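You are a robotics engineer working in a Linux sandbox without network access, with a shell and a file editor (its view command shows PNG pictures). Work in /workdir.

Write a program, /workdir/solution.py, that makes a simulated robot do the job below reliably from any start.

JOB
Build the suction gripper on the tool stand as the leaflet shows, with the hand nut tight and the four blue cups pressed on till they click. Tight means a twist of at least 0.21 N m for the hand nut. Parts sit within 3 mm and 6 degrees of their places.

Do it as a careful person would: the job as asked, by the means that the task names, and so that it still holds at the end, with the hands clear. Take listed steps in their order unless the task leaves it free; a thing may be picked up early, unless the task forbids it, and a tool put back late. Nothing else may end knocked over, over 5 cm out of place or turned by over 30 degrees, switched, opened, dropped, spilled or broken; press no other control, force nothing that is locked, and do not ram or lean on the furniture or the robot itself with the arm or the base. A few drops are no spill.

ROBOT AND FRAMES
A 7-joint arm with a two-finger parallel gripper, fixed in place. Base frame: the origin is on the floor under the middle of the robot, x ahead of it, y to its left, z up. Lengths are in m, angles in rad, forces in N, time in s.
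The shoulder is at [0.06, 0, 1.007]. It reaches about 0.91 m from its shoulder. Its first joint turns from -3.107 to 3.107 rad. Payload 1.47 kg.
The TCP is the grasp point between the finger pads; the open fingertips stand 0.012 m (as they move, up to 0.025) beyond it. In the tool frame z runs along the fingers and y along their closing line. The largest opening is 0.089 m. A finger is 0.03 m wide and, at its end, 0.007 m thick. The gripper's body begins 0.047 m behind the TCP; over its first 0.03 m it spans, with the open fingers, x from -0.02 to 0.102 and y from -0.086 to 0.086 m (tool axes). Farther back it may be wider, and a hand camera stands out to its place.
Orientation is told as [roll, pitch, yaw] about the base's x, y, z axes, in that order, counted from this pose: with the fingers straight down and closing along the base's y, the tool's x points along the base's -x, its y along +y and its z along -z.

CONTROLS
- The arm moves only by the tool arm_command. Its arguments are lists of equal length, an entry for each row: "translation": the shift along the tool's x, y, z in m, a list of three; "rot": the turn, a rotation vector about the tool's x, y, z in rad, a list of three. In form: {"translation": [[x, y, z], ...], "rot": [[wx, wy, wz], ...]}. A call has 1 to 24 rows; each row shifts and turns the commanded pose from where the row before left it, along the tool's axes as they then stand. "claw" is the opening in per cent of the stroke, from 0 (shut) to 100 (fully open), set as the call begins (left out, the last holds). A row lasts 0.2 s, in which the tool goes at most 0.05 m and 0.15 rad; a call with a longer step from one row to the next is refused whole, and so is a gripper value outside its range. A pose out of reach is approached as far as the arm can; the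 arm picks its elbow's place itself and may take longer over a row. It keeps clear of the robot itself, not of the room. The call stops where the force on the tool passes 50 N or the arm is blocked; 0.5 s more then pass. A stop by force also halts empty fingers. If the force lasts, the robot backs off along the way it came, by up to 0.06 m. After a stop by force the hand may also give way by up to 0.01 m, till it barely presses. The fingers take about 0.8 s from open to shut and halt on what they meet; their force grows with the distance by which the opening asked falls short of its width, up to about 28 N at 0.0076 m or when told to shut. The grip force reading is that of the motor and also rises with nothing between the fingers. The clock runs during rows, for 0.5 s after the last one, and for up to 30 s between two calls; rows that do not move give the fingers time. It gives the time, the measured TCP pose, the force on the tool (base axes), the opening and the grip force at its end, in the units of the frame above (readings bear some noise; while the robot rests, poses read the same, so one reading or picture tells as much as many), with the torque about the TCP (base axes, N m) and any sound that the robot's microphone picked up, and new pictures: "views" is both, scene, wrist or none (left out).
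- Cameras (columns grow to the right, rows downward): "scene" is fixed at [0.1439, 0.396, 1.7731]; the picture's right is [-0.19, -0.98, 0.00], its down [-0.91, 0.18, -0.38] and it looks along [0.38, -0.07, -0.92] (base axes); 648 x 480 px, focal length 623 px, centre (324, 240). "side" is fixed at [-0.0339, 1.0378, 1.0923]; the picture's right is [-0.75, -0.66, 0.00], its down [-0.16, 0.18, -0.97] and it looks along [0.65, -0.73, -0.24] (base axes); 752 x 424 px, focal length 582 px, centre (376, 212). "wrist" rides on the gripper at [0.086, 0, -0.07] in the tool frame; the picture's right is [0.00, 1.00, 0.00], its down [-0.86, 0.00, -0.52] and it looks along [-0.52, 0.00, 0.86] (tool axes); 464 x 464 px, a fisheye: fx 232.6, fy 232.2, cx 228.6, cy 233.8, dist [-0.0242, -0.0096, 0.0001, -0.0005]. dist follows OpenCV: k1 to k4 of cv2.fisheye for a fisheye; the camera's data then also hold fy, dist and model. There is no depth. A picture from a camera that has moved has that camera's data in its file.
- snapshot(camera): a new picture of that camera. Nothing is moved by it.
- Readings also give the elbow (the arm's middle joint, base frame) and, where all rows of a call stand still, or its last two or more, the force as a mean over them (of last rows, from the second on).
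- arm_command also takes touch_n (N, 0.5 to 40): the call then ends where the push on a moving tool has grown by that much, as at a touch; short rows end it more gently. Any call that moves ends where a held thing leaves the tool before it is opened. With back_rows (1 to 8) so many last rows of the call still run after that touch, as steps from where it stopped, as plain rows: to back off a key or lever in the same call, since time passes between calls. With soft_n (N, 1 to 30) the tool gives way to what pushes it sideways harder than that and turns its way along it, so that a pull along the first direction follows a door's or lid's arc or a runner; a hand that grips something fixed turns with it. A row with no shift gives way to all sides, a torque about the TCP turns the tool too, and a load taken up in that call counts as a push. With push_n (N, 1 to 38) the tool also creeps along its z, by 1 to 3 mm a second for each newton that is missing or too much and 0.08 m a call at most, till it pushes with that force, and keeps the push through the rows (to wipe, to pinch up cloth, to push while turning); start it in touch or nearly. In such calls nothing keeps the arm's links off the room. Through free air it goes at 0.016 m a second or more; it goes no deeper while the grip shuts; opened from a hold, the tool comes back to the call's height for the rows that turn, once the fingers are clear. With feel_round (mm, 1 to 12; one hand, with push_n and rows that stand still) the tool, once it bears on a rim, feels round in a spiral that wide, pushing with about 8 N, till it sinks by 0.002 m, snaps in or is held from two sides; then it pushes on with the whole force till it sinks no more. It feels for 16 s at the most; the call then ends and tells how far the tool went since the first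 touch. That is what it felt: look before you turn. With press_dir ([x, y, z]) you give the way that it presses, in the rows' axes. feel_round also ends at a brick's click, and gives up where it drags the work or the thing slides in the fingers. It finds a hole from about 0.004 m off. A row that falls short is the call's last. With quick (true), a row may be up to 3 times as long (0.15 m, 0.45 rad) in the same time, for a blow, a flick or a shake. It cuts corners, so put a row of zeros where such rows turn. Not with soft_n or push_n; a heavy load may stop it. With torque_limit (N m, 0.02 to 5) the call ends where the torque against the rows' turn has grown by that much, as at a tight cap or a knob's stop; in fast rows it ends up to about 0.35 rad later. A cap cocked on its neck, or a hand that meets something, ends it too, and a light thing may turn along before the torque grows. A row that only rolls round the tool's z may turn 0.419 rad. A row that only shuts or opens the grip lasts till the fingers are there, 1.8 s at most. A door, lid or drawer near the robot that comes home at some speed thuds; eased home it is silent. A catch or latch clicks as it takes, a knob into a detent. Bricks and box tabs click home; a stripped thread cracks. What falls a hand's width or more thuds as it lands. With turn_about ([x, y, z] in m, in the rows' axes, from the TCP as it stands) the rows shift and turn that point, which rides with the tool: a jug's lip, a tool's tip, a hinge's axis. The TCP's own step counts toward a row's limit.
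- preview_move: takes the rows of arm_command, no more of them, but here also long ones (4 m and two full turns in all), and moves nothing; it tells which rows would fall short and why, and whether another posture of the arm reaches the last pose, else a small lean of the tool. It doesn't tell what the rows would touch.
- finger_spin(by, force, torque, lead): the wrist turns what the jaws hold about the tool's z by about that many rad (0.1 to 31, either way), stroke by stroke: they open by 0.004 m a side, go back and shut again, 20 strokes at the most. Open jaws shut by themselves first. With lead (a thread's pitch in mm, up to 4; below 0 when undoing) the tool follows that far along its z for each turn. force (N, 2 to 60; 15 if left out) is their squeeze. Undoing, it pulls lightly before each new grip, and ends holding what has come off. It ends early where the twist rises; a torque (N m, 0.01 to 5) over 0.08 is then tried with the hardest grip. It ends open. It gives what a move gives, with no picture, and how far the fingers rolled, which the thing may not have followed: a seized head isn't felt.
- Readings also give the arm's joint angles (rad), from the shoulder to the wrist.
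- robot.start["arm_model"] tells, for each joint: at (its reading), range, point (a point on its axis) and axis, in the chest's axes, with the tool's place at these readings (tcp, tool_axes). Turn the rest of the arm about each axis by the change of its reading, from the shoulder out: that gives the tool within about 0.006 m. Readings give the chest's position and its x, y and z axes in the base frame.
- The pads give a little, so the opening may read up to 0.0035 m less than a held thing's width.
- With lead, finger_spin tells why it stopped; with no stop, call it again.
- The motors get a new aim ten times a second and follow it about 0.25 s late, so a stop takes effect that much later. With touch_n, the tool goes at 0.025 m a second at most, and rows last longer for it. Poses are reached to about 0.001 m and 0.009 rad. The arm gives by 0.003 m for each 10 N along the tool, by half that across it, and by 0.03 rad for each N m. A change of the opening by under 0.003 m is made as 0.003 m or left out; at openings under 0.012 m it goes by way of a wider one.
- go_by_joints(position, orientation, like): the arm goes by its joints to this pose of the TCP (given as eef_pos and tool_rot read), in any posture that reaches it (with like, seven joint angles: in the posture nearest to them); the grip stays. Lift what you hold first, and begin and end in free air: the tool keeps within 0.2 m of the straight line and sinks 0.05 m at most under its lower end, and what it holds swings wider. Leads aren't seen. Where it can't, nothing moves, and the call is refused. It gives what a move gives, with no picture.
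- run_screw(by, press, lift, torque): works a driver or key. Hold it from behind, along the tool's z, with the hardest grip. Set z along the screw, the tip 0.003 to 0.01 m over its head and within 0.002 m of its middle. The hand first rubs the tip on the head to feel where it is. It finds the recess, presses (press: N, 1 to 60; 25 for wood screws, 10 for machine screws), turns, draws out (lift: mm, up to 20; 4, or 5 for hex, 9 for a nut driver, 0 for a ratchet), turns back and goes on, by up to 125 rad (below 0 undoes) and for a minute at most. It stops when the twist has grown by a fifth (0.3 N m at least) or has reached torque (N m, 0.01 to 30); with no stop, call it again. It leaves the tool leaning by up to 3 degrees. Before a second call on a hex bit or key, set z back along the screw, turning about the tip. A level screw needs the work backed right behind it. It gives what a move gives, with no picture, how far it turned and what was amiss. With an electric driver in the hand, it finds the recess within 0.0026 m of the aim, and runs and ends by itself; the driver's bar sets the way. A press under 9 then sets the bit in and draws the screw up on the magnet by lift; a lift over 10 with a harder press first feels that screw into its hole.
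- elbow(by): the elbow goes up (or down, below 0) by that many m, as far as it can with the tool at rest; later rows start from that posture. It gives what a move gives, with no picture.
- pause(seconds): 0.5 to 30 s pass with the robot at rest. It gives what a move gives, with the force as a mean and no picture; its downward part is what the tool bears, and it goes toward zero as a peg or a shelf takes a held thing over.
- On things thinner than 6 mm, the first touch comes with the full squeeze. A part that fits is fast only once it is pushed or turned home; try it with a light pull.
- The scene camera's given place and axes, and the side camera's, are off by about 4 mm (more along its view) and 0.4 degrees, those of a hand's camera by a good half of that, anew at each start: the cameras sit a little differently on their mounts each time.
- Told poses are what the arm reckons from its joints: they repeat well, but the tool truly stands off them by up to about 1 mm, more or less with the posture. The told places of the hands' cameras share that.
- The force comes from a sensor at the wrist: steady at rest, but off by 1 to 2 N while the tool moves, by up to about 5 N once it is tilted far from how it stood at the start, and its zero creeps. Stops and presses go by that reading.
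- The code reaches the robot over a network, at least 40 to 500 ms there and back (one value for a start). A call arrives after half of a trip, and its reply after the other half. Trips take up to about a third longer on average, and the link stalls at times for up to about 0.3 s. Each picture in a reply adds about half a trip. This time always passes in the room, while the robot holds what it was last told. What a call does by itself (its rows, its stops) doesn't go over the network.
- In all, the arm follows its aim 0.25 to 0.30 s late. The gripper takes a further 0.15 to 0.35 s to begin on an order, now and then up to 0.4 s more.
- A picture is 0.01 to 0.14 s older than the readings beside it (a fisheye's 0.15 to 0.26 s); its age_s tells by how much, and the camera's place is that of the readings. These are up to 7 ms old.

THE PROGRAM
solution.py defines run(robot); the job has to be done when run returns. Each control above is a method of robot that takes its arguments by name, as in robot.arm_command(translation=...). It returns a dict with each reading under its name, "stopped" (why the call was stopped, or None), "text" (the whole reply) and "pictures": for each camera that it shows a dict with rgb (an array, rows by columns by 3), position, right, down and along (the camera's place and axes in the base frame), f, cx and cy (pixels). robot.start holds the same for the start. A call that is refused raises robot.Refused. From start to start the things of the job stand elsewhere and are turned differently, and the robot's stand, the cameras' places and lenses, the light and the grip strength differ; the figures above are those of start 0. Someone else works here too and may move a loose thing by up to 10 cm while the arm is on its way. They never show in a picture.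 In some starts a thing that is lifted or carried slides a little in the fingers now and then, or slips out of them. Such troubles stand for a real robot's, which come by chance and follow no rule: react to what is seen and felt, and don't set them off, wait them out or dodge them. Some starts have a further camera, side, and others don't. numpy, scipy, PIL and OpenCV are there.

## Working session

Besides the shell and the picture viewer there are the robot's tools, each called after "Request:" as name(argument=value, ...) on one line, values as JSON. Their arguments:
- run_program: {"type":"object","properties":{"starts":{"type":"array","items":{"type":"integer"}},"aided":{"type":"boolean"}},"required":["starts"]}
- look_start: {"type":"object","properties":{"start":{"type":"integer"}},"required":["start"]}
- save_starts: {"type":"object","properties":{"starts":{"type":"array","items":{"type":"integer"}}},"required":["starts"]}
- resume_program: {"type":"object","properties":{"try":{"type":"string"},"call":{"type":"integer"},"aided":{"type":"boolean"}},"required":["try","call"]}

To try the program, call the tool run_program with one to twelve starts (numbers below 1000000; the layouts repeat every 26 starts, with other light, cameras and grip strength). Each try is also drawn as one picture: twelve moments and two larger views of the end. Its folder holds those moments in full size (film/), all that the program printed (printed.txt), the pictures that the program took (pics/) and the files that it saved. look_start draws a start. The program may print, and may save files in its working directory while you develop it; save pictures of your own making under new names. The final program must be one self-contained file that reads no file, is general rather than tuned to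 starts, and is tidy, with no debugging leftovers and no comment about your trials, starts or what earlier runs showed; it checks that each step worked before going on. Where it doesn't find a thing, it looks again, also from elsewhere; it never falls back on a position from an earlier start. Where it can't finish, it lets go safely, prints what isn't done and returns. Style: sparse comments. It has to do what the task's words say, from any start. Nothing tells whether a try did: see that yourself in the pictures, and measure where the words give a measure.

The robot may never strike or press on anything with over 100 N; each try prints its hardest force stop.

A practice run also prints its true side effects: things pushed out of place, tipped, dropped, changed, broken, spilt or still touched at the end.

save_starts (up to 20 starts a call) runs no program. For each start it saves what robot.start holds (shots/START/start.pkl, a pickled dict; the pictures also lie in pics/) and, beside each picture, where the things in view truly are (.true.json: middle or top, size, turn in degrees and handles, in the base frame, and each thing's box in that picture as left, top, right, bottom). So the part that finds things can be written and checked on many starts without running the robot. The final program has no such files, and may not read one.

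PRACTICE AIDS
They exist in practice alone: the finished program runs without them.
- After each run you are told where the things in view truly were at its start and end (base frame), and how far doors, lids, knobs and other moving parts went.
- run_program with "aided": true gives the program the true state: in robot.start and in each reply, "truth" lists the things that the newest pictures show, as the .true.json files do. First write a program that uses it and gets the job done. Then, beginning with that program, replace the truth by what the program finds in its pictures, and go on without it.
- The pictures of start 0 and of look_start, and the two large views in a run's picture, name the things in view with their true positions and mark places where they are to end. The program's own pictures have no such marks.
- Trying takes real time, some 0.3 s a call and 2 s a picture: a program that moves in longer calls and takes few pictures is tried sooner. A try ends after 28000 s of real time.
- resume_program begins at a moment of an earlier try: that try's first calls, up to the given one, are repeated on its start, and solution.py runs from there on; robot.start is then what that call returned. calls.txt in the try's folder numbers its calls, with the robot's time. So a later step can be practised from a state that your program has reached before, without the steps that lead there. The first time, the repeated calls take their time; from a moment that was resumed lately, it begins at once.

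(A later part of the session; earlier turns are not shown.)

```bash
cd /workdir; ls; ls src tmp runs; wc -l src/*; cat src/a_geom.py src/b_shapes.py
```

```text
pics
runs
shots
solution.py
src
start0
tmp
runs:
003_start0
004_start0
005_start0
006_start0

src:
a_geom.py
b_shapes.py
base0.py
c_vision.py
d_arm.py
dbg.py
e1.py
e2.py
e3.py
e4.py
e4lib.py
e5.py

tmp:
a.png
b.png
ba.pkl
ba.py
dev.py
l.png
m1.png
m1.py
m2.png
m2.py
m3.py
m4.py
mont.py
t1.py
tr.py
vis0.py
   80 src/a_geom.py
  143 src/b_shapes.py
   48 src/base0.py
  144 src/c_vision.py
   83 src/d_arm.py
   22 src/dbg.py
   28 src/e1.py
   28 src/e2.py
   40 src/e3.py
   41 src/e4.py
   33 src/e4lib.py
   19 src/e5.py
  709 total
"""Builds the suction gripper: manifold, four stems, retainer, hand nut, four cups."""
import itertools

import cv2
import numpy as np
from scipy.spatial.transform import Rotation

MM = 1e-3
UP = np.array([0.0, 0.0, 1.0])
QUARTER = np.pi / 2


def turn(vector):
    return Rotation.from_rotvec(vector).as_matrix()


def turn_vector(R):
    return Rotation.from_matrix(R).as_rotvec()


def yawed(angle):
    return turn(UP * angle)


def wrap(angle, period=2 * np.pi):
    return (angle + period / 2) % period - period / 2


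def length(v):
    return np.linalg.norm(v, axis=-1)


def unit(v):
    return v / (length(v)[..., None] + 1e-12)


def flat(angle):
    return np.array([np.cos(angle), np.sin(angle), 0.0])


def turn_between(a, b):
    axis = np.cross(a, b)
    return turn(unit(axis) * np.arctan2(length(axis), a @ b))


class Pose:
    def __init__(self, p=(0, 0, 0), R=None):
        self.p = np.array(p, float)
        self.R = np.eye(3) if R is None else np.array(R, float)

    def __mul__(self, other):
        return Pose(self(other.p), self.R @ other.R)

    def __call__(self, points):
        return np.asarray(points) @ self.R.T + self.p

    def inv(self):
        return Pose(-self.p @ self.R, self.R.T)

    def local(self, points):
        return (points - self.p) @ self.R

    def shifted(self, by):
        return Pose(self.p + by, self.R)

    def turned(self, R, about):
        return Pose(about + R @ (self.p - about), R @ self.R)

    @property
    def axis(self):
        return self.R[:, 2]

    @property
    def yaw(self):
        return np.arctan2(self.R[1, 0], self.R[0, 0])

    @property
    def lean(self):
        return np.arccos(np.clip(self.R[2, 2], -1, 1))


# ---------------------------------------------------------------- shapes (tables in mm)

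def ring(r, z, centre=(0, 0), step=1.6, start=0.0, span=2 * np.pi):
    n = max(3, int(min(r * span / step, 80)))
    a = start + (np.arange(n) + 0.5) * span / n
    points = np.column_stack([centre[0] + r * np.cos(a), centre[1] + r * np.sin(a), np.full(n, z)])
    return np.hstack([points * MM, np.column_stack([-np.sin(a), np.cos(a), np.zeros(n)])])


def line(a, b, step=2.5):
    a, b = np.array(a, float), np.array(b, float)
    n = max(2, int(length(b - a) / step))
    points = a + (b - a) * (np.arange(n)[:, None] + 0.5) / n
    return np.hstack([points * MM, np.tile(unit(b - a), (n, 1))])


def fourfold(edges):
    turns = [yawed(k * QUARTER).T for k in range(4)]
    return np.vstack([np.hstack([edges[:, :3] @ R, edges[:, 3:] @ R]) for R in turns])


class Round:
    """A turned part. outer and bore list (radius, height); an edge row is a point and its tangent."""

    def __init__(self, name, outer, rings, bore=((-1, 0), (-1, 100)), extra=(), walls=None):
        self.name = name
        self.outer, self.bore = np.array(outer, float), np.array(bore, float)
        self.radius, self.height = self.outer.max(0) * MM
        self.middle = np.array([0, 0, self.height / 2])
        self.fixed = np.vstack([ring(r, z) for r, z in rings] + list(extra))
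        self.walls = walls or [(a, b) for a, b in zip(outer, outer[1:]) if b[1] - a[1] > 3]
        heights = np.union1d(np.arange(0, self.height / MM, 4), self.outer[:, 1])
        self.cloud = np.vstack([ring(np.interp(z, *self.outer.T[::-1]), z, step=4)[:, :3] for z in heights])

    def inside(self, points, margin=0.3):
        r, z = np.hypot(points[..., 0], points[..., 1]) / MM, points[..., 2] / MM
        return ((r < np.interp(z, *self.outer.T[::-1]) - margin) & (r > np.interp(z, *self.bore.T[::-1]) + margin)
                & (z > margin) & (z < self.height / MM - margin))

    def edges(self, eye):
        rows = [self.fixed]
        away, bearing = np.hypot(eye[0], eye[1]) / MM + 1e-9, np.arctan2(eye[1], eye[0])
        for (r0, z0), (r1, z1) in self.walls:
            grazing = (r0 + (r1 - r0) * (eye[2] / MM - z0) / (z1 - z0)) / away
            if abs(grazing) < 0.95:
                for side in (-1, 1):
                    out = flat(bearing + side * np.arccos(grazing))
                    rows.append(line(out * r0 + UP * z0, out * r1 + UP * z1, 1.6))
        return np.vstack(rows)


class Cross:
    """A four-armed plate with a hole near the end of each arm."""

    def __init__(self, name, height, hole, centre_edges):
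        self.name, self.hole = name, hole
        self.radius, self.height = 64 * MM, height * MM
        self.middle = np.array([0, 0, self.height / 2])
        rims = [np.vstack([line((22, 13, z), (57, 13, z)), line((22, -13, z), (57, -13, z)),
                           line((63, -7, z), (63, 7, z)), line((20.5, 14, z), (14, 20.5, z)),
                           ring(6, z, (57, 7), 2.5, 0, QUARTER), ring(6, z, (57, -7), 2.5, -QUARTER, QUARTER)])
                for z in (height, 0)]
        self.top = np.vstack([fourfold(np.vstack([rims[0], ring(hole, height, (50, 0), 2)])), centre_edges])
        self.fixed = np.vstack([self.top, fourfold(rims[1])])
        grid = np.mgrid[-63:64:4.5, -13:14:6.5, 0:height:3j].reshape(3, -1).T * MM
        self.cloud = np.vstack([grid, grid[:, [1, 0, 2]]])

    def inside(self, points, margin=0.3):
        xy, z = np.abs(points[..., :2]) / MM, points[..., 2] / MM
        along, across = xy.max(-1), xy.min(-1)
        arm = np.hypot(np.maximum(along - 57, 0), np.maximum(across - 7, 0)) < 6 - margin
        solid = (arm | (along + across < 34.5 - margin)) & (np.hypot(along - 50, across) > self.hole + margin)
        return solid & (np.hypot(along, across) > 6 + margin) & (z > margin) & (z < self.height / MM - margin)

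    def edges(self, eye):
        return self.fixed


class Boxes:
    """A union of boxes, each given as x, y and z ranges."""

    def __init__(self, name, boxes, edges=None):
        self.name = name
        spans = np.array(boxes, float).reshape(-1, 3, 2) * MM
        self.centres, self.halves = spans.mean(2), np.ptp(spans, axis=2) / 2
        self.middle = (spans[:, :, 0].min(0) + spans[:, :, 1].max(0)) / 2
        self.radius = length(spans[:, :, 1].max(0) - self.middle)
        self.fixed = edges

    def distance(self, points):
        nearest = np.inf
        for centre, half in zip(self.centres, self.halves):
            gap = np.abs(points - centre) - half
            nearest = np.minimum(nearest, length(np.maximum(gap, 0)) + np.minimum(gap.max(-1), 0))
        return nearest

    def inside(self, points, margin=0.3):
        return self.distance(points) < -margin * MM

    def edges(self, eye):
        return self.fixed

    @property
    def cloud(self):
        tops = [np.mgrid[lo[0]:hi[0] + 1e-6:0.005, lo[1]:hi[1] + 1e-6:0.005, hi[2]:hi[2]:1j].reshape(3, -1).T
                for lo, hi in zip(self.centres - self.halves, self.centres + self.halves)]
        return np.vstack(tops)


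def tip_reach(width):
    """How far the fingertips stand beyond the TCP at this opening."""
    return np.sqrt(0.055 ** 2 - (width / 2 - 0.0089) ** 2) - 0.030


def hand_shape(width):
    w, tip = width / 2 / MM, tip_reach(width) / MM
    boxes = [(-21, 21, -56, 56, -80, -46), (-45, 45, -58, 58, -290, -80), (20, 104, -22, 22, -115, -50),
             (-18, 18, -w - 47, w + 47, -90, tip - 61)]
    for side in (-1, 1):
        for half, thick, lo, hi in ((15.5, 7, 19, 0), (16, 12, 42, 18), (18, 17, 56, 41), (18, 29, 66, 51)):
            boxes.append((-half, half, *sorted((side * w, side * (w + thick))), tip - lo, tip - hi))
    return Boxes("hand", boxes)


STEM = Round("stem", [(4.7, 0), (4.7, 14), (9.5, 14.01), (9.5, 18), (5.9, 18.01), (5.9, 50.6), (3.95, 50.61),
                      (3.95, 57.6), (3, 58.8)],
             [(4.5, 0), (9.5, 14), (9.5, 18), (5.8, 50.6), (3.8, 58), (1.7, 58.8)])
CUP = Round("cup", [(8.8, 0), (8.8, 10.5), (13.9, 14.5), (10.5, 19.5), (14.9, 27.3)],
            [(8.8, 0), (13.9, 14.5), (14.9, 27.3), (2.2, 19.5)], bore=[(2.2, 0), (2.2, 19.5), (14.9, 27.4)])
NUT = Round("nut", [(15.3, 0), (15.3, 17.5), (14.4, 18.8)], [(15.3, 0.5), (14.6, 18.7), (5.25, 18.8)],
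            bore=[(5.25, 0), (5.25, 19)])
MANIFOLD = Cross("manifold", 19.9, 5.7, fourfold(line((9.75, -9, 19.9), (9.75, 9, 19.9), 2)))
RETAINER = Cross("retainer", 4.8, 6.9, ring(5.9, 4.8, step=2))
STAND = Round("stand", [(50, 0), (50, 6), (31.4, 6.01), (31.4, 14.5), (20, 14.51), (20, 26), (22.5, 28), (22.5, 31),
                        (19.6, 34), (9.5, 34.01), (9.5, 52), (4.8, 52.01), (4.8, 76), (4.2, 77)],
              [(50, 0), (50, 6), (31.35, 14.5), (4.2, 76.5)], walls=[((4.8, 55), (4.8, 74))],
              extra=[fourfold(ring(5.6, 8.8, (29.1, 29.1), 2.5))])

SEAT, STUD_TOP = 34 * MM, 77 * MM
DECK = SEAT + 20 * MM
SPIGOT, COLLAR, SOCKET, HOLE_CIRCLE = 14 * MM, 4 * MM, 8 * MM, 50 * MM
```

```bash
cd /workdir; cat src/c_vision.py src/d_arm.py src/dbg.py src/e4lib.py src/e5.py
```

```text
# ---------------------------------------------------------------- measuring in pictures

class View:
    """A picture and its camera. trim holds the corrections of the camera's place, turn and centre."""

    def __init__(self, picture, trim=None):
        self.rgb = picture["rgb"].astype(np.float32)
        self.focal = np.array([picture["f"], picture.get("fy", picture["f"])])
        self.told_centre = np.array([picture["cx"], picture["cy"]])
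        self.dist = picture.get("dist") if picture.get("model") == "fisheye" else None
        u, _, v = np.linalg.svd(np.column_stack([picture["right"], picture["down"], picture["along"]]))
        self.told = Pose(picture["position"], u @ v)
        self.blockers = []
        self.retrim(np.zeros(8) if trim is None else trim)

    def retrim(self, trim):
        self.camera = self.told * Pose(trim[:3], turn(trim[3:6]))
        self.centre = self.told_centre + trim[6:]

    def bend(self, angle):
        return 1 + np.polyval([*self.dist[::-1], 0], angle ** 2)

    def pixels(self, points):
        q = self.camera.local(points)
        if self.dist is None:
            return q[..., :2] / np.maximum(q[..., 2:], 1e-3) * self.focal + self.centre
        r = np.hypot(q[..., 0], q[..., 1]) + 1e-12
        angle = np.arctan2(r, q[..., 2])
        return q[..., :2] * (angle * self.bend(angle) / r)[..., None] * self.focal + self.centre

    def in_frame(self, pixels):
        size = np.array(self.rgb.shape[1::-1])
        ok = ((pixels > 3) & (pixels < size - 4)).all(-1)
        return ok if self.dist is None else ok & (length(pixels - self.centre) < 1.03 * self.focal[0])

    def sample(self, pixels, image=None, how=cv2.INTER_LINEAR):
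        image = self.rgb if image is None else image
        spots = pixels.reshape(-1, 2).astype(np.float32)
        padded = np.resize(spots, (len(spots) // 512 + 1, 512, 2))
        values = cv2.remap(image, padded, None, how, borderMode=cv2.BORDER_REPLICATE)
        return values.reshape((-1,) + image.shape[2:])[:len(spots)].reshape(pixels.shape[:-1] + image.shape[2:])

    def hidden(self, points, solids):
        """Which of the points lie behind one of the (shape, pose) pairs."""
        rays = unit(self.camera.p - points)
        ranges = length(self.camera.p - points)
        hit = np.zeros(len(points), bool)
        for shape, pose in solids:
            size = np.hypot(shape.radius, shape.middle[2])
            offsets = pose(shape.middle) - points
            nearest = (offsets * rays).sum(1)
            close = ~hit & (length(offsets - rays * nearest[:, None]) < size) & (nearest > -size)
            if not close.any():
                continue
            first, last = np.maximum(nearest[close] - size, 0.8 * MM), np.minimum(nearest + size, ranges - 0.035)[close]
            steps = first[:, None] + (last - first)[:, None] * np.linspace(0, 1, 70) ** 1.5
            samples = points[close, None] + rays[close, None] * steps[..., None]
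            margin = -0.8 if shape.name == "hand" else 0.3
            hit[close] = shape.inside(pose.local(samples), margin).any(1) & (last > first)
        return hit

    def outline(self, shape, pose, others=()):
        """The shape's edges that this picture shows."""
        edges = shape.edges(pose.local(self.camera.p))
        edges = edges[self.in_frame(self.pixels(pose(edges[:, :3])))]
        return edges[~self.hidden(pose(edges[:, :3]), [(shape, pose), *self.blockers, *others])]

    def measure(self, edges, pose, reach):
        """For each model edge: its point, the image normal, pixels per metre across it, the miss and a weight."""
        points = pose(edges[:, :3])
        pixels = self.pixels(points)
        slopes = np.stack([self.pixels(points + d * 1e-4) - pixels for d in np.eye(3)], -1) / 1e-4
        along = unit(np.einsum("nij,nj->ni", slopes, edges[:, 3:] @ pose.R.T))
        normal = along[:, ::-1] * [1, -1]
        steps = np.arange(-reach - 1.5, reach + 1.51, 0.25)
        lines = pixels[:, None] + steps[:, None] * normal[:, None]
        profile = sum(self.sample(lines + k * along[:, None], how=cv2.INTER_CUBIC) for k in (-0.8, 0, 0.8)) / 3
        contrast = length(profile[:, 6:] - profile[:, :-6]) * np.sqrt(140 / (profile[:, 3:-3].mean(2) + 40))
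        before, peak, after, steps = contrast[:, :-2], contrast[:, 1:-1], contrast[:, 2:], steps[4:-4]
        merit = np.where((peak >= before) & (peak > after), peak, 0) ** 0.7 * np.exp(-0.5 * (steps / reach) ** 2)
        at = np.arange(len(edges)), merit.argmax(1)
        miss = steps[at[1]] + 0.125 * (before[at] - after[at]) / np.minimum(before[at] - 2 * peak[at] + after[at], -1e-6)
        weight = np.clip((peak[at] - 12) / 40, 0, 1) * (merit[at] > 0)
        return points, normal, np.einsum("ni,nij->nj", normal, slopes), np.clip(miss, -reach - 1, reach + 1), weight


def robust_step(rows, miss, weight, scale, stiffness, pull):
    """One weighted least-squares step with outliers played down; stiffness and pull are the prior's."""
    step = np.zeros(rows.shape[1])
    for widen in (2.5, 1.6, 1.2, 1, 1):
        w = weight / (1 + ((miss - rows @ step) / (scale * widen)) ** 2) ** 2 / 0.7 ** 2
        step = np.linalg.solve(rows.T @ (rows * w[:, None]) + stiffness, rows.T @ (w * miss) + stiffness @ pull)
    return step


def fit(view, shape, prior, spread, axes=np.eye(3), start=None, reach=5, others=()):
    """Moves the shape onto its edges in the picture. spread is the prior's doubt in mm and degrees along axes.

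    Returns the pose and the share of its edges that were met.
    """
    pose = start or prior
    spread = np.array(spread, float) * np.repeat([MM, np.pi / 180], 3)
    basis = np.kron(np.eye(2), axes)
    stiffness = basis @ np.diag(spread ** -2) @ basis.T
    for stage, span in enumerate(np.maximum(np.array([1, 0.8, 0.6, 0.4, 0.25, 0, 0]) * reach, 1.3)):
        if stage in (0, 4):
            edges = view.outline(shape, pose, others)
        if len(edges) < 12:
            return pose, 0.0
        points, _, slopes, miss, weight = view.measure(edges, pose, span)
        middle = pose(shape.middle)
        rows = np.hstack([slopes, np.cross(points - middle, slopes)])
        pull = np.r_[prior(shape.middle) - middle, turn_vector(prior.R @ pose.R.T)]
        step = robust_step(rows, miss, weight, 0.45 * span, stiffness, pull)
        pose = pose.turned(turn(step[3:]), middle).shifted(step[:3])
    return pose, float(np.mean((np.abs(miss - rows @ step) < 0.8) & (weight > 0.1)))


def calibrate(views, stand):
    """Finds the hand camera's trim and the stand's pose together from several views of the stand."""
    count = len(views)
    doubt = np.r_[[20 * MM] * 2, 0.6 * MM, 0.2, [2.5 * MM] * 3, [0.005] * 3, 1.5, 1.5,
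                  np.tile([0.35 * MM] * 3 + [0.0007] * 3, count)]
    state = np.zeros(len(doubt))
    for span in (5, 4, 3, 2, 1.5, 1.3, 1.3):
        pose = Pose(stand.p + state[:3], yawed(state[3]) @ stand.R)
        blocks, misses, weights = [], [], []
        for i, view in enumerate(views):
            own = slice(12 + 6 * i, 18 + 6 * i)
            view.retrim(state[4:12] + np.r_[state[own], 0, 0])
            points, normal, slopes, miss, weight = view.measure(view.outline(STAND, pose), pose, span)
            rows = np.zeros((len(miss), len(state)))
            rows[:, :3], rows[:, 3] = slopes, np.cross(points - pose.p, slopes)[:, 2]
            rows[:, 4:10] = rows[:, own] = -np.hstack(
                [slopes @ view.camera.R, np.cross(points - view.camera.p, slopes) @ view.camera.R])
            rows[:, 10:12] = normal
            blocks.append(rows)
            misses.append(miss)
            weights.append(weight)
        state += robust_step(np.vstack(blocks), np.concatenate(misses), np.concatenate(weights), 0.45 * span,
                             np.diag(doubt ** -2), -state)
    return state[4:12], Pose(stand.p + state[:3], yawed(state[3]) @ stand.R)


# ---------------------------------------------------------------- the arm

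SHOULDER = np.array([0.06, 0.0, 1.007])
FINGERS_DOWN = np.diag([-1.0, 1.0, -1.0])
STROKE = 0.0887
LENS, LENS_PITCH = np.array([0.0855, 0.0, -0.0705]), 0.542


def bearing(p):
    return np.arctan2(p[1] - SHOULDER[1], p[0] - SHOULDER[0])


def attitude(heading, tilt):
    """Tool axes with the camera on the side of heading and the fingers leaning that way by tilt."""
    x = flat(heading) * np.cos(tilt) + UP * np.sin(tilt)
    z = flat(heading) * np.sin(tilt) - UP * np.cos(tilt)
    return np.column_stack([x, np.cross(z, x), z])


def slack(hand):
    """How far the arm is from being stretched at this pose."""
    to_wrist = hand.p - 0.247 * hand.axis - SHOULDER
    along = to_wrist @ hand.axis
    return 0.6487 - np.hypot(along, length(to_wrist - along * hand.axis) - 0.076)


class Arm:
    def __init__(self, robot):
        self.robot = robot
        self.trim = np.zeros(8)
        self.read(robot.start)
        self.aim = self.hand

    def read(self, reply):
        self.reply = reply
        self.hand = Pose(reply["eef_pos"], Rotation.from_euler("xyz", reply["tool_rot"]).as_matrix() @ FINGERS_DOWN)
        self.force = np.array(reply["contact_force"])
        self.width = reply["width"]
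        return reply

    def rows(self, goals, step, swing):
        shifts, turns, at = [], [], self.aim
        for goal in goals:
            spin = turn_vector(at.R.T @ goal.R)
            count = max(1, int(np.ceil(max(length(goal.p - at.p) / step, length(spin) / swing))))
            for i in range(count):
                shifts.append(((goal.p - at.p) / count @ at.R @ turn(spin * i / count)).tolist())
                turns.append((spin / count).tolist())
            at = goal
        return shifts, turns

    def move(self, *goals, step=0.04, swing=0.12, rest=0, opening=None, **options):
        """Goes through the poses. Returns False if the robot ended the move early."""
        shifts, turns = self.rows(goals, step, swing)
        shifts, turns = shifts + [[0, 0, 0]] * rest, turns + [[0, 0, 0]] * rest
        if opening is not None:
            options["claw"] = float(np.clip(100 * opening / STROKE, 0, 100))
        for i in range(0, len(shifts), 24):
            self.read(self.robot.arm_command(translation=shifts[i:i + 24], rot=turns[i:i + 24], **options))
            if self.reply["stopped"]:
                self.aim = self.hand
                return False
        self.aim = goals[-1] if goals else self.aim
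        if "push_n" in options or "soft_n" in options:
            self.aim = self.hand
        return True

    def grip(self, opening):
        self.move(rest=1, opening=opening)

    def by_joints(self, goal):
        angles = Rotation.from_matrix(goal.R @ FINGERS_DOWN).as_euler("xyz")
        like = [float(bearing(goal.p)), 0.2, 0.0, 1.8, 0.0, 0.8, 0.0]
        self.read(self.robot.go_by_joints(position=goal.p.tolist(), orientation=angles.tolist(), like=like))
        self.aim = self.hand if self.reply["stopped"] else goal

    def look(self):
        view = View(self.robot.snapshot(camera="wrist")["pictures"]["wrist"], self.trim)
        view.hand = self.hand
        view.blockers = [(hand_shape(self.width), self.hand)]
        return view

import pickle
np.set_printoptions(precision=2,suppress=True,linewidth=200)
class Tap:
    """records every picture with the last reading"""
    def __init__(s,r): s.r=r; s.n=0; s.last=r.start; s.calls=0
    def __getattr__(s,k):
        v=getattr(s.r,k)
        if k in('start','Refused'): return v
        def f(**kw):
            o=v(**kw)
            if k!='preview_move': s.calls+=1
            if 'eef_pos' in o: s.last=o
            for cam,pic in o.get('pictures',{}).items():
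                pickle.dump(dict(pic=pic,cam=cam,truth=o.get('truth'),last={a:b for a,b in s.last.items() if a not in('pictures','truth')}),open(f'v{s.calls:03d}.pkl','wb'))
            return o
        return f
def show(a,tag=""):
    o=a.reply; extra={k:v for k,v in o.items() if k not in('stopped','text','pictures','truth','time','eef_pos','tool_rot','contact_force','torque','width','grip_force','joint angles','elbow','chest position','chest axes',"arm_model","joints allow a turn about the tool's z of") and not k.startswith("stopped")}
    print(f'[{a.robot.calls}]',tag,'p',a.hand.p*1e3,'err',(a.hand.p-a.aim.p)*1e3,turn_vector(a.hand.R@a.aim.R.T)*1e3,'F',o['contact_force'],'T',o['torque'],'w',o['width'],o['grip_force'],(o["stopped"] or "")[:150],extra or '')
def ps(q): return f'{q.p*1e3} yaw {np.degrees(q.yaw):.2f} ax {np.degrees(q.axis[:2])}'
def eye(t,dist,head,tilt,ang=0.):
    R=attitude(head,tilt); return Pose(np.array(t)-R@(LENS+dist*np.array([-np.sin(LENS_PITCH+ang),0,np.cos(LENS_PITCH+ang)])),R)
def truth_things(reply):
    out=[]
    for t in reply['truth']:
        sh={'manifold':MANIFOLD,'retainer':RETAINER,'stem':STEM,'cup':CUP,'nut':NUT}.get(t['name'].split()[-1])
        if sh: out.append((sh,Pose([*t['centre'][:2],t['foot_top_z'][0]],yawed(np.radians(t['yaw'])))))
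    return out
def pick(a,sh,pose,head,tilt,zg,d,w,opening,gx=0.,off=0.):
    R=attitude(head,tilt); tip=tip_reach(w)
    g=Pose(pose.p+UP*zg-flat(head)*off-R@np.array([gx,0,tip-d]),R); print('slack',slack(g))
    a.move(Pose([*a.aim.p[:2],.92],a.aim.R),Pose([*g.p[:2],.92],R),g.shifted(UP*.05),rest=1,opening=opening); show(a,'pre')
    v=a.look(); m2,ok=fit(v,sh,pose,[5,5,.3,.1,.1,5 if isinstance(sh,Cross) else .01],reach=7); print(ps(m2),ok)
    g=m2*pose.inv()*g
    a.move(g.shifted(UP*.05),g,step=.015,rest=1); show(a,'down')
    a.grip(0); show(a,'grip')
    held=a.hand.inv()*m2
    a.move(a.aim.shifted(UP*.02),step=.01); a.move(Pose([*a.aim.p[:2],.92],a.aim.R),rest=2); show(a,'lifted')
    v=a.look(); m3,ok=fit(v,sh,a.hand*held,[3,3,3,3,3,3]); print('in hand',ps(m3),ok,'exp',ps(a.hand*held))
    return held
def place(a,sh,held,ref,refpose,local,head,tilt,heights,depth,push=6,bias=(0,0,0),others=()):
    R=attitude(head,tilt); goal=refpose*local
    g=Pose(goal.p-R@held.p,R)
    a.move(Pose([*g.p[:2],.92],R),g.shifted(UP*heights[0]),rest=1); show(a,'over')
    for h in heights[1:]:
        v=a.look(); m3,ok=fit(v,sh,a.hand*held,[1,.7,1,1,3,1],axes=a.hand.R); held=a.hand.inv()*m3
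        refpose,ok2=fit(v,ref,refpose,[3,3,.5,.1,.1,3],others=[(sh,m3),*others]); print(ps(m3),round(ok,2),'|',ps(refpose),round(ok2,2))
        goal=refpose*local
        if isinstance(sh,Round): goal=Pose(goal.p,turn_between(m3.axis,UP)@m3.R)
        else: goal=Pose(goal.p,yawed(goal.yaw-wrap(goal.yaw-m3.yaw,QUARTER)*0+QUARTER*np.round((m3.yaw-goal.yaw)/QUARTER)))
        a.move(goal.shifted(UP*h+np.array(bias))*m3.inv()*a.aim,step=.01,rest=1); show(a,'al')
    print('off',((a.hand*held).p-goal.p)*1e3)
    a.move(a.aim.shifted(-UP*(h+depth)),step=.004,touch_n=push); show(a,'touch')
    print('off',((a.hand*held).p-goal.p)*1e3)
    return held,goal
def run(robot):
    a=Arm(Tap(robot)); a.trim=np.array([-1.08e-3,-.62e-3,.66e-3,-.89e-3,2.54e-3,1.34e-3,-1.09,-.39])
    man=Pose([.589,.350,.774],yawed(-.053))
    ret=Pose([.69,.519,.756],yawed(-.01))
    for t in np.arange(.2,.8,.05):
        R=attitude(0,t); s=slack(Pose(ret.p+[-.05,0,.09]-R@np.array([-.015,0,.025]),R))
        if s>.012: break
    print('tilt',t)
    held=pick(a,RETAINER,ret,0,t,-.0035,0,.026,.04,gx=-.015,off=.05)
    stems=[(STEM,man*Pose(flat(k*QUARTER)*.05+UP*.006)) for k in range(4)]
    held,goal=place(a,RETAINER,held,MANIFOLD,man,Pose([0,0,.024]),-.053,t,[.06,.047,.044],.002,others=stems)
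    v=a.look(); m3,ok=fit(v,RETAINER,a.hand*held,[3,3,3,3,3,3],others=stems); print(ps(m3),ok)
    a.grip(.04); a.move(a.aim.shifted(UP*.07),step=.02,rest=1); show(a,'up')
    v=a.look(); ret,ok=fit(v,RETAINER,goal,[3,3,3,3,3,3],others=stems); print(ps(ret),ok)
    held=pick(a,NUT,Pose([.569,.453,.74]),1.5,0,.004,0,.031,.044)
    held,goal=place(a,NUT,held,RETAINER,ret,Pose([0,0,.019]),.78,0,[.03,.01,.005],.005,others=stems)
    a.look()
    print(a.robot.finger_spin(by=6.0,force=15,torque=0.3,lead=1.5)['text'])
    a.read(a.robot.pause(seconds=.5)); a.aim=a.hand; show(a); a.look()
```

Request:
resume_program(try="006_start0", call=108, aided=true)

```text
start 0: the program ran to its end; ended at 187 s after 34 calls; force stops 0; side effects: none; picture: runs/007_start0/film.png
truly, at the start (base frame, m): cross manifold middle [0.507, 0.601, 0.75], turned 15.0 degrees; cross retainer middle [0.69, 0.52, 0.758], turned -90.0 degrees; brass stem middle [0.67, 0.344, 0.769], turned 136.0 degrees; brass stem middle [0.743, 0.258, 0.769], turned -3.0 degrees; brass stem middle [0.454, 0.302, 0.769], turned -47.0 degrees; brass stem middle [0.7, 0.27, 0.769], turned 123.0 degrees; suction cup middle [0.52, 0.288, 0.754], turned 115.0 degrees; suction cup middle [0.399, 0.265, 0.754], turned -6.0 degrees; suction cup middle [0.555, 0.188, 0.759], turned -150.0 degrees; suction cup middle [0.471, -0.041, 0.754], turned -88.0 degrees; hand nut middle [0.569, 0.453, 0.749], turned -63.0 degrees
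truly, at the end (base frame, m): cross manifold middle [0.59, 0.35, 0.785], turned -3.0 degrees; cross retainer middle [0.59, 0.351, 0.801], turned -93.0 degrees; brass stem middle [0.541, 0.353, 0.809], turned 158.0 degrees; brass stem middle [0.639, 0.347, 0.809], turned 12.0 degrees; brass stem middle [0.588, 0.3, 0.809], turned -47.0 degrees; brass stem middle [0.592, 0.4, 0.809], turned 131.0 degrees; suction cup middle [0.52, 0.288, 0.754], turned 115.0 degrees; suction cup middle [0.399, 0.265, 0.754], turned -6.0 degrees; suction cup middle [0.555, 0.188, 0.759], turned -150.0 degrees; suction cup middle [0.471, -0.041, 0.754], turned -88.0 degrees; hand nut middle [0.59, 0.35, 0.822], turned -97.0 degrees; leaflet middle [0.904, 0.449, 0.873], turned -88.0 degrees
91.8] err [ 0.68 -0.68 -1.3 ] [-2.42 -3.58 -1.06] F [-0.4, 0.5, -0.2] T [-0.04, -0.06, -0.04] w 0.0403 0.1  
[589.86 350.29 799.18] yaw -3.08 ax [-1.03  1.67] 0.8566433566433567
slack 0.04325059317627966
[18] pre p [569.  451.8 816.7] err [ 0.  -1.2 -1.9] [-2.14 -1.85 -0.41] F [-0.3, 0.3, -0.2] T [-0.03, -0.03, 0.01] w 0.0443 0.1  
[567.21 452.81 740.  ] yaw 0.00 ax [ 0.   -0.01] 0.5590551181102362
[20] down p [567.9 452.2 767.8] err [ 0.69 -0.6  -0.81] [-0.44 -3.99 -0.41] F [0.1, 0.1, 0.0] T [-0.01, 0.01, 0.0] w 0.0443 0.1  
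[21] grip p [567.9 452.2 768. ] err [ 0.69 -0.6  -0.61] [-0.44 -3.99 -0.41] F [0.0, 0.2, 0.3] T [-0.03, 0.0, 0.01] w 0.0319 27.9  {'mean force': [0.08, 0.18, 0.16]}
[23] lifted p [567.6 452.1 918.9] err [ 0.39 -0.7  -1.1 ] [-0.44 -3.99  0.59] F [-0.3, 0.2, -0.5] T [-0.03, -0.03, 0.0] w 0.0319 27.3  {'mean force': [-0.28, -0.05, -0.06]}
in hand [566.77 450.01 888.77] yaw 0.04 ax [ 0.14 -1.17] 0.7338709677419355 exp [566.91 452.71 890.9 ] yaw 0.06 ax [ 0.   -0.01]
[25] over p [589.6 349.2 875. ] err [-0.12 -0.64 -1.17] [-1.42 -1.4  -3.41] F [-0.1, -0.1, -0.5] T [0.01, 0.0, 0.0] w 0.0319 28.0  
[589.49 349.64 846.49] yaw -41.39 ax [-1.85 -2.55] 0.59 | [589.02 351.61 799.02] yaw -2.84 ax [-1.02  1.66] 0.75
[27] al p [589.8 353.2 855.8] err [-0.07 -0.49 -1.82] [ 0.91 -3.85 -3.06] F [0.1, 0.1, -0.6] T [-0.02, 0.03, 0.01] w 0.0319 28.4  
[588.59 352.04 827.57] yaw -41.38 ax [-0.54  0.5 ] 0.63 | [588.96 351.47 798.33] yaw -3.25 ax [-0.99  1.67] 0.7
[29] al p [590.8 353.2 851.7] err [ 0.6  -0.21 -0.67] [ 3.51 -2.1   0.08] F [0.1, 0.1, -0.6] T [-0.01, 0.02, 0.0] w 0.0319 28.8  
off [0.64 0.33 6.15]
[30] touch p [591.2 353.3 845.5] err [0. 0. 0.] [0. 0. 0.] F [0.0, 0.1, 0.6] T [-0.02, -0.01, 0.0] w 0.0319 27.8 stopped in row 3: the force on the tool changed by as much as was asked; the commanded pose now lies on the row's line, as far along as the tool got 
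off [ 1.16  0.48 -0.05]
time: 185.2
eef_pos: [0.5905, 0.3512, 0.8445]
tool_rot: [0.019, 0.049, 1.065]
contact_force: [0.2, 0.2, -0.1]
mean force: [0.22, 0.07, -0.15]
torque: [-0.01, 0.02, -0.01]
width: 0.048
grip_force: 0.0
joint angles: [0.838, 0.766, -0.367, 1.326, 0.269, 1.15, 2.52]
elbow: [0.2341, 0.1641, 1.1841]
chest position: [0.0001, 0.0001, 1.007]
chest axes: [[1.0, 0.0, 0.0], [0.0, 1.0, 0.0], [0.0, 0.0, 1.0]]
fingers rolled: 6.004
strokes: 3
[33]  p [590.5 351.2 844.5] err [0. 0. 0.] [0. 0. 0.] F [0.3, 0.3, -0.1] T [-0.03, 0.05, 0.0] w 0.048 0.0  {'mean force': [0.21, 0.21, -0.08]}
```

```bash
cd /workdir; cat runs/007_start0/printed.txt | head -30; ls runs/007_start0; tail -5 runs/007_start0/calls.txt; cat tmp/mont.py tmp/dev.py tmp/tr.py
```

```text
tilt 0.44999999999999996
slack 0.017108199537256286
[1] pre p [642.9 518.4 831.1] err [ 0.2 -0.6 -0.3] [ 1.8  -0.   -0.72] F [-0.2, 0.2, 0.6] T [0.0, 0.01, -0.02] w 0.0397 0.2  
[689.56 519.55 755.91] yaw -0.45 ax [ 0.01 -0.01] 0.996551724137931
[3] down p [643.6 518.9 780.8] err [ 1.34 -0.55 -0.52] [-0.1  -0.15 -5.66] F [-0.2, 0.4, -0.2] T [-0.04, -0.02, -0.03] w 0.0397 0.0  
[4] grip p [643.4 519.1 781. ] err [ 1.14 -0.35 -0.32] [ 1.7  -0.15 -4.79] F [-0.2, 0.3, 0.1] T [-0.03, -0.02, -0.03] w 0.026 27.8  {'mean force': [-0.21, 0.31, 0.01]}
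[6] lifted p [643.2 518.9 919.7] err [ 0.94 -0.55 -0.3 ] [ 1.7   0.85 -2.79] F [0.0, 0.2, -1.2] T [-0.01, 0.01, 0.01] w 0.026 28.3  {'mean force': [-0.24, 0.1, -0.33]}
in hand [689.45 519.13 892.69] yaw -0.34 ax [0.08 0.24] 0.9180327868852459 exp [689.33 519.44 894.57] yaw -0.34 ax [ 0.07 -0.01]
[8] over p [543.  351.3 882.4] err [ 0.12 -0.62 -0.69] [ 0.05  1.   -2.59] F [0.1, 0.0, -0.7] T [0.02, 0.06, -0.01] w 0.026 28.1  
[589.31 349.1  855.64] yaw -3.50 ax [0.16 0.29] 0.9 | [589. 350. 774.] yaw -3.04 ax [0. 0.] 0.0
[10] al p [543.  351.7 871.9] err [ 0.53 -0.6  -0.43] [ 2.64 -4.64 -1.79] F [-0.1, 0.3, -0.9] T [-0.03, 0.02, -0.02] w 0.026 27.9  
[589.65 349.92 845.57] yaw -3.00 ax [-0.42 -0.15] 0.89 | [589. 350. 774.] yaw -3.04 ax [0. 0.] 0.0
[12] al p [543.4 352.2 868.6] err [ 1.38 -0.28 -0.5 ] [-2.23  0.42 -2.05] F [0.2, 0.3, -0.6] T [-0.02, 0.07, -0.02] w 0.026 27.8  
off [ 0.72  0.17 43.71]
[13] touch p [543.3 352.7 824.6] err [1.28 0.22 1.5 ] [-2.42 -3.58 -1.06] F [-0.4, -0.2, 2.7] T [-0.07, -0.02, -0.02] w 0.026 28.0  
off [ 0.73  0.72 -0.1 ]
[589.53 350.75 798.29] yaw -3.03 ax [0.29 0.27] 0.8769230769230769
[16] up p [542.7 351.8 891.8] err [ 0.68 -0.68 -1.3 ] [-2.42 -3.58 -1.06] F [-0.4, 0.5, -0.2] T [-0.04, -0.06, -0.04] w 0.0403 0.1  
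[589.86 350.29 799.18] yaw -3.08 ax [-1.03  1.67] 0.8566433566433567
slack 0.04325059317627966
[18] pre p [569.  451.8 816.7] err [ 0.  -1.2 -1.9] [-2.14 -1.85 -0.41] F [-0.3, 0.3, -0.2] T [-0.03, -0.03, 0.01] w 0.0443 0.1  
[567.21 452.81 740.  ] yaw 0.00 ax [ 0.   -0.01] 0.5590551181102362
[20] down p [567.9 452.2 767.8] err [ 0.69 -0.6  -0.81] [-0.44 -3.99 -0.41] F [0.1, 0.1, 0.0] T [-0.01, 0.01, 0.0] w 0.0443 0.1  
[21] grip p [567.9 452.2 768. ] err [ 0.69 -0.6  -0.61] [-0.44 -3.99 -0.41] F [0.0, 0.2, 0.3] T [-0.03, 0.0, 0.01] w 0.0319 27.9  {'mean force': [0.08, 0.18, 0.16]}
[23] lifted p [567.6 452.1 918.9] err [ 0.39 -0.7  -1.1 ] [-0.44 -3.99  0.59] F [-0.3, 0.2, -0.5] T [-0.03, -0.03, 0.0] w 0.0319 27.3  {'mean force': [-0.28, -0.05, -0.06]}
in hand [566.77 450.01 888.77] yaw 0.04 ax [ 0.14 -1.17] 0.7338709677419355 exp [566.91 452.71 890.9 ] yaw 0.06 ax [ 0.   -0.01]
[25] over p [589.6 349.2 875. ] err [-0.12 -0.64 -1.17] [-1.42 -1.4  -3.41] F [-0.1, -0.1, -0.5] T [0.01, 0.0, 0.0] w 0.0319 28.0  
[589.49 349.64 846.49] yaw -41.39 ax [-1.85 -2.55] 0.59 | [589.02 351.61 799.02] yaw -2.84 ax [-1.02  1.66] 0.75
[27] al p [589.8 353.2 855.8] err [-0.07 -0.49 -1.82] [ 0.91 -3.85 -3.06] F [0.1, 0.1, -0.6] T [-0.02, 0.03, 0.01] w 0.0319 28.4  
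[588.59 352.04 827.57] yaw -41.38 ax [-0.54  0.5 ] 0.63 | [588.96 351.47 798.33] yaw -3.25 ax [-0.99  1.67] 0.7
calls.txt
film
film.png
pics
printed.txt
solution.py
v002.pkl
v007.pkl
v009.pkl
v011.pkl
v014.pkl
v017.pkl
v019.pkl
v024.pkl
v026.pkl
v028.pkl
v031.pkl
v034.pkl
138 165.1 s arm_command
139 165.2 s snapshot
140 185.2 s finger_spin
141 186.3 s pause
142 186.4 s snapshot
import sys,pickle,cv2,numpy as np
def load(f):
    if f.endswith('.pkl'): return pickle.load(open(f,'rb'))['pic']['rgb'][:,:,::-1].copy()
    return cv2.imread(f)
def mont(ims,cols,out):
    h=max(i.shape[0] for i in ims); w=max(i.shape[1] for i in ims)
    ims=[cv2.copyMakeBorder(i,0,h-i.shape[0],0,w-i.shape[1],0) for i in ims]
    while len(ims)%cols: ims.append(np.zeros_like(ims[0]))
    cv2.imwrite(out,np.vstack([np.hstack(ims[i:i+cols]) for i in range(0,len(ims),cols)]))
if __name__=='__main__':
    out,cols,sc=sys.argv[1],int(sys.argv[2]),float(sys.argv[3]); fs=sys.argv[4:]
    crop=None
    if fs[0].startswith('@'): crop=list(map(int,fs[0][1:].split(','))); fs=fs[1:]
    ims=[]
    for f in fs:
        i=load(f)
        if crop: i=i[crop[1]:crop[3],crop[0]:crop[2]]
        i=cv2.resize(i,None,fx=sc,fy=sc,interpolation=cv2.INTER_CUBIC if sc>1 else cv2.INTER_AREA)
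        cv2.putText(i,f.split('/')[-1][:-4],(3,14),0,0.5,(0,0,255),1); ims.append(i)
    mont(ims,cols,out)
import sys,pickle,glob,time
sys.path.insert(0,'/workdir/tmp')
exec(''.join(open(f).read() for f in sorted(glob.glob('/workdir/src/[a-y]_*.py'))))
from mont import mont
np.set_printoptions(precision=3,suppress=True,linewidth=200)
def L(f): return pickle.load(open(f,'rb'))
def overlay(view,items,size=600,pad=10):
    us=[view.pixels(p(view.outline(s,p,[o for o in items if o[1] is not p])[:,:3])) for s,p in items]; u=np.vstack(us); lo=u.min(0)-pad; sc=size/(u.max(0)+pad-lo).max()
    im=cv2.warpAffine(view.rgb,np.array([[sc,0,-lo[0]*sc],[0,sc,-lo[1]*sc]]),(size,size),flags=cv2.INTER_CUBIC).clip(0,255).astype(np.uint8)[:,:,::-1].copy()
    for u,c in zip(us,[(0,255,0),(255,255,0),(255,0,255)]*9):
        for q in (u-lo)*sc: cv2.circle(im,tuple(q.round().astype(int)),1,c,-1)
    return im
import json,glob,pickle
def truth(s):
    out=[]
    for f in sorted(glob.glob(f'/workdir/shots/{s}/pics/*.true.json')):
        for t in json.load(open(f))['things']:
            if not any(o['name']==t['name'] and o['centre']==t['centre'] for o in out): out.append(t)
    return out
def start(s): return pickle.load(open(f'/workdir/shots/{s}/start.pkl','rb'))
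```

View /workdir/runs/007_start0/film.png

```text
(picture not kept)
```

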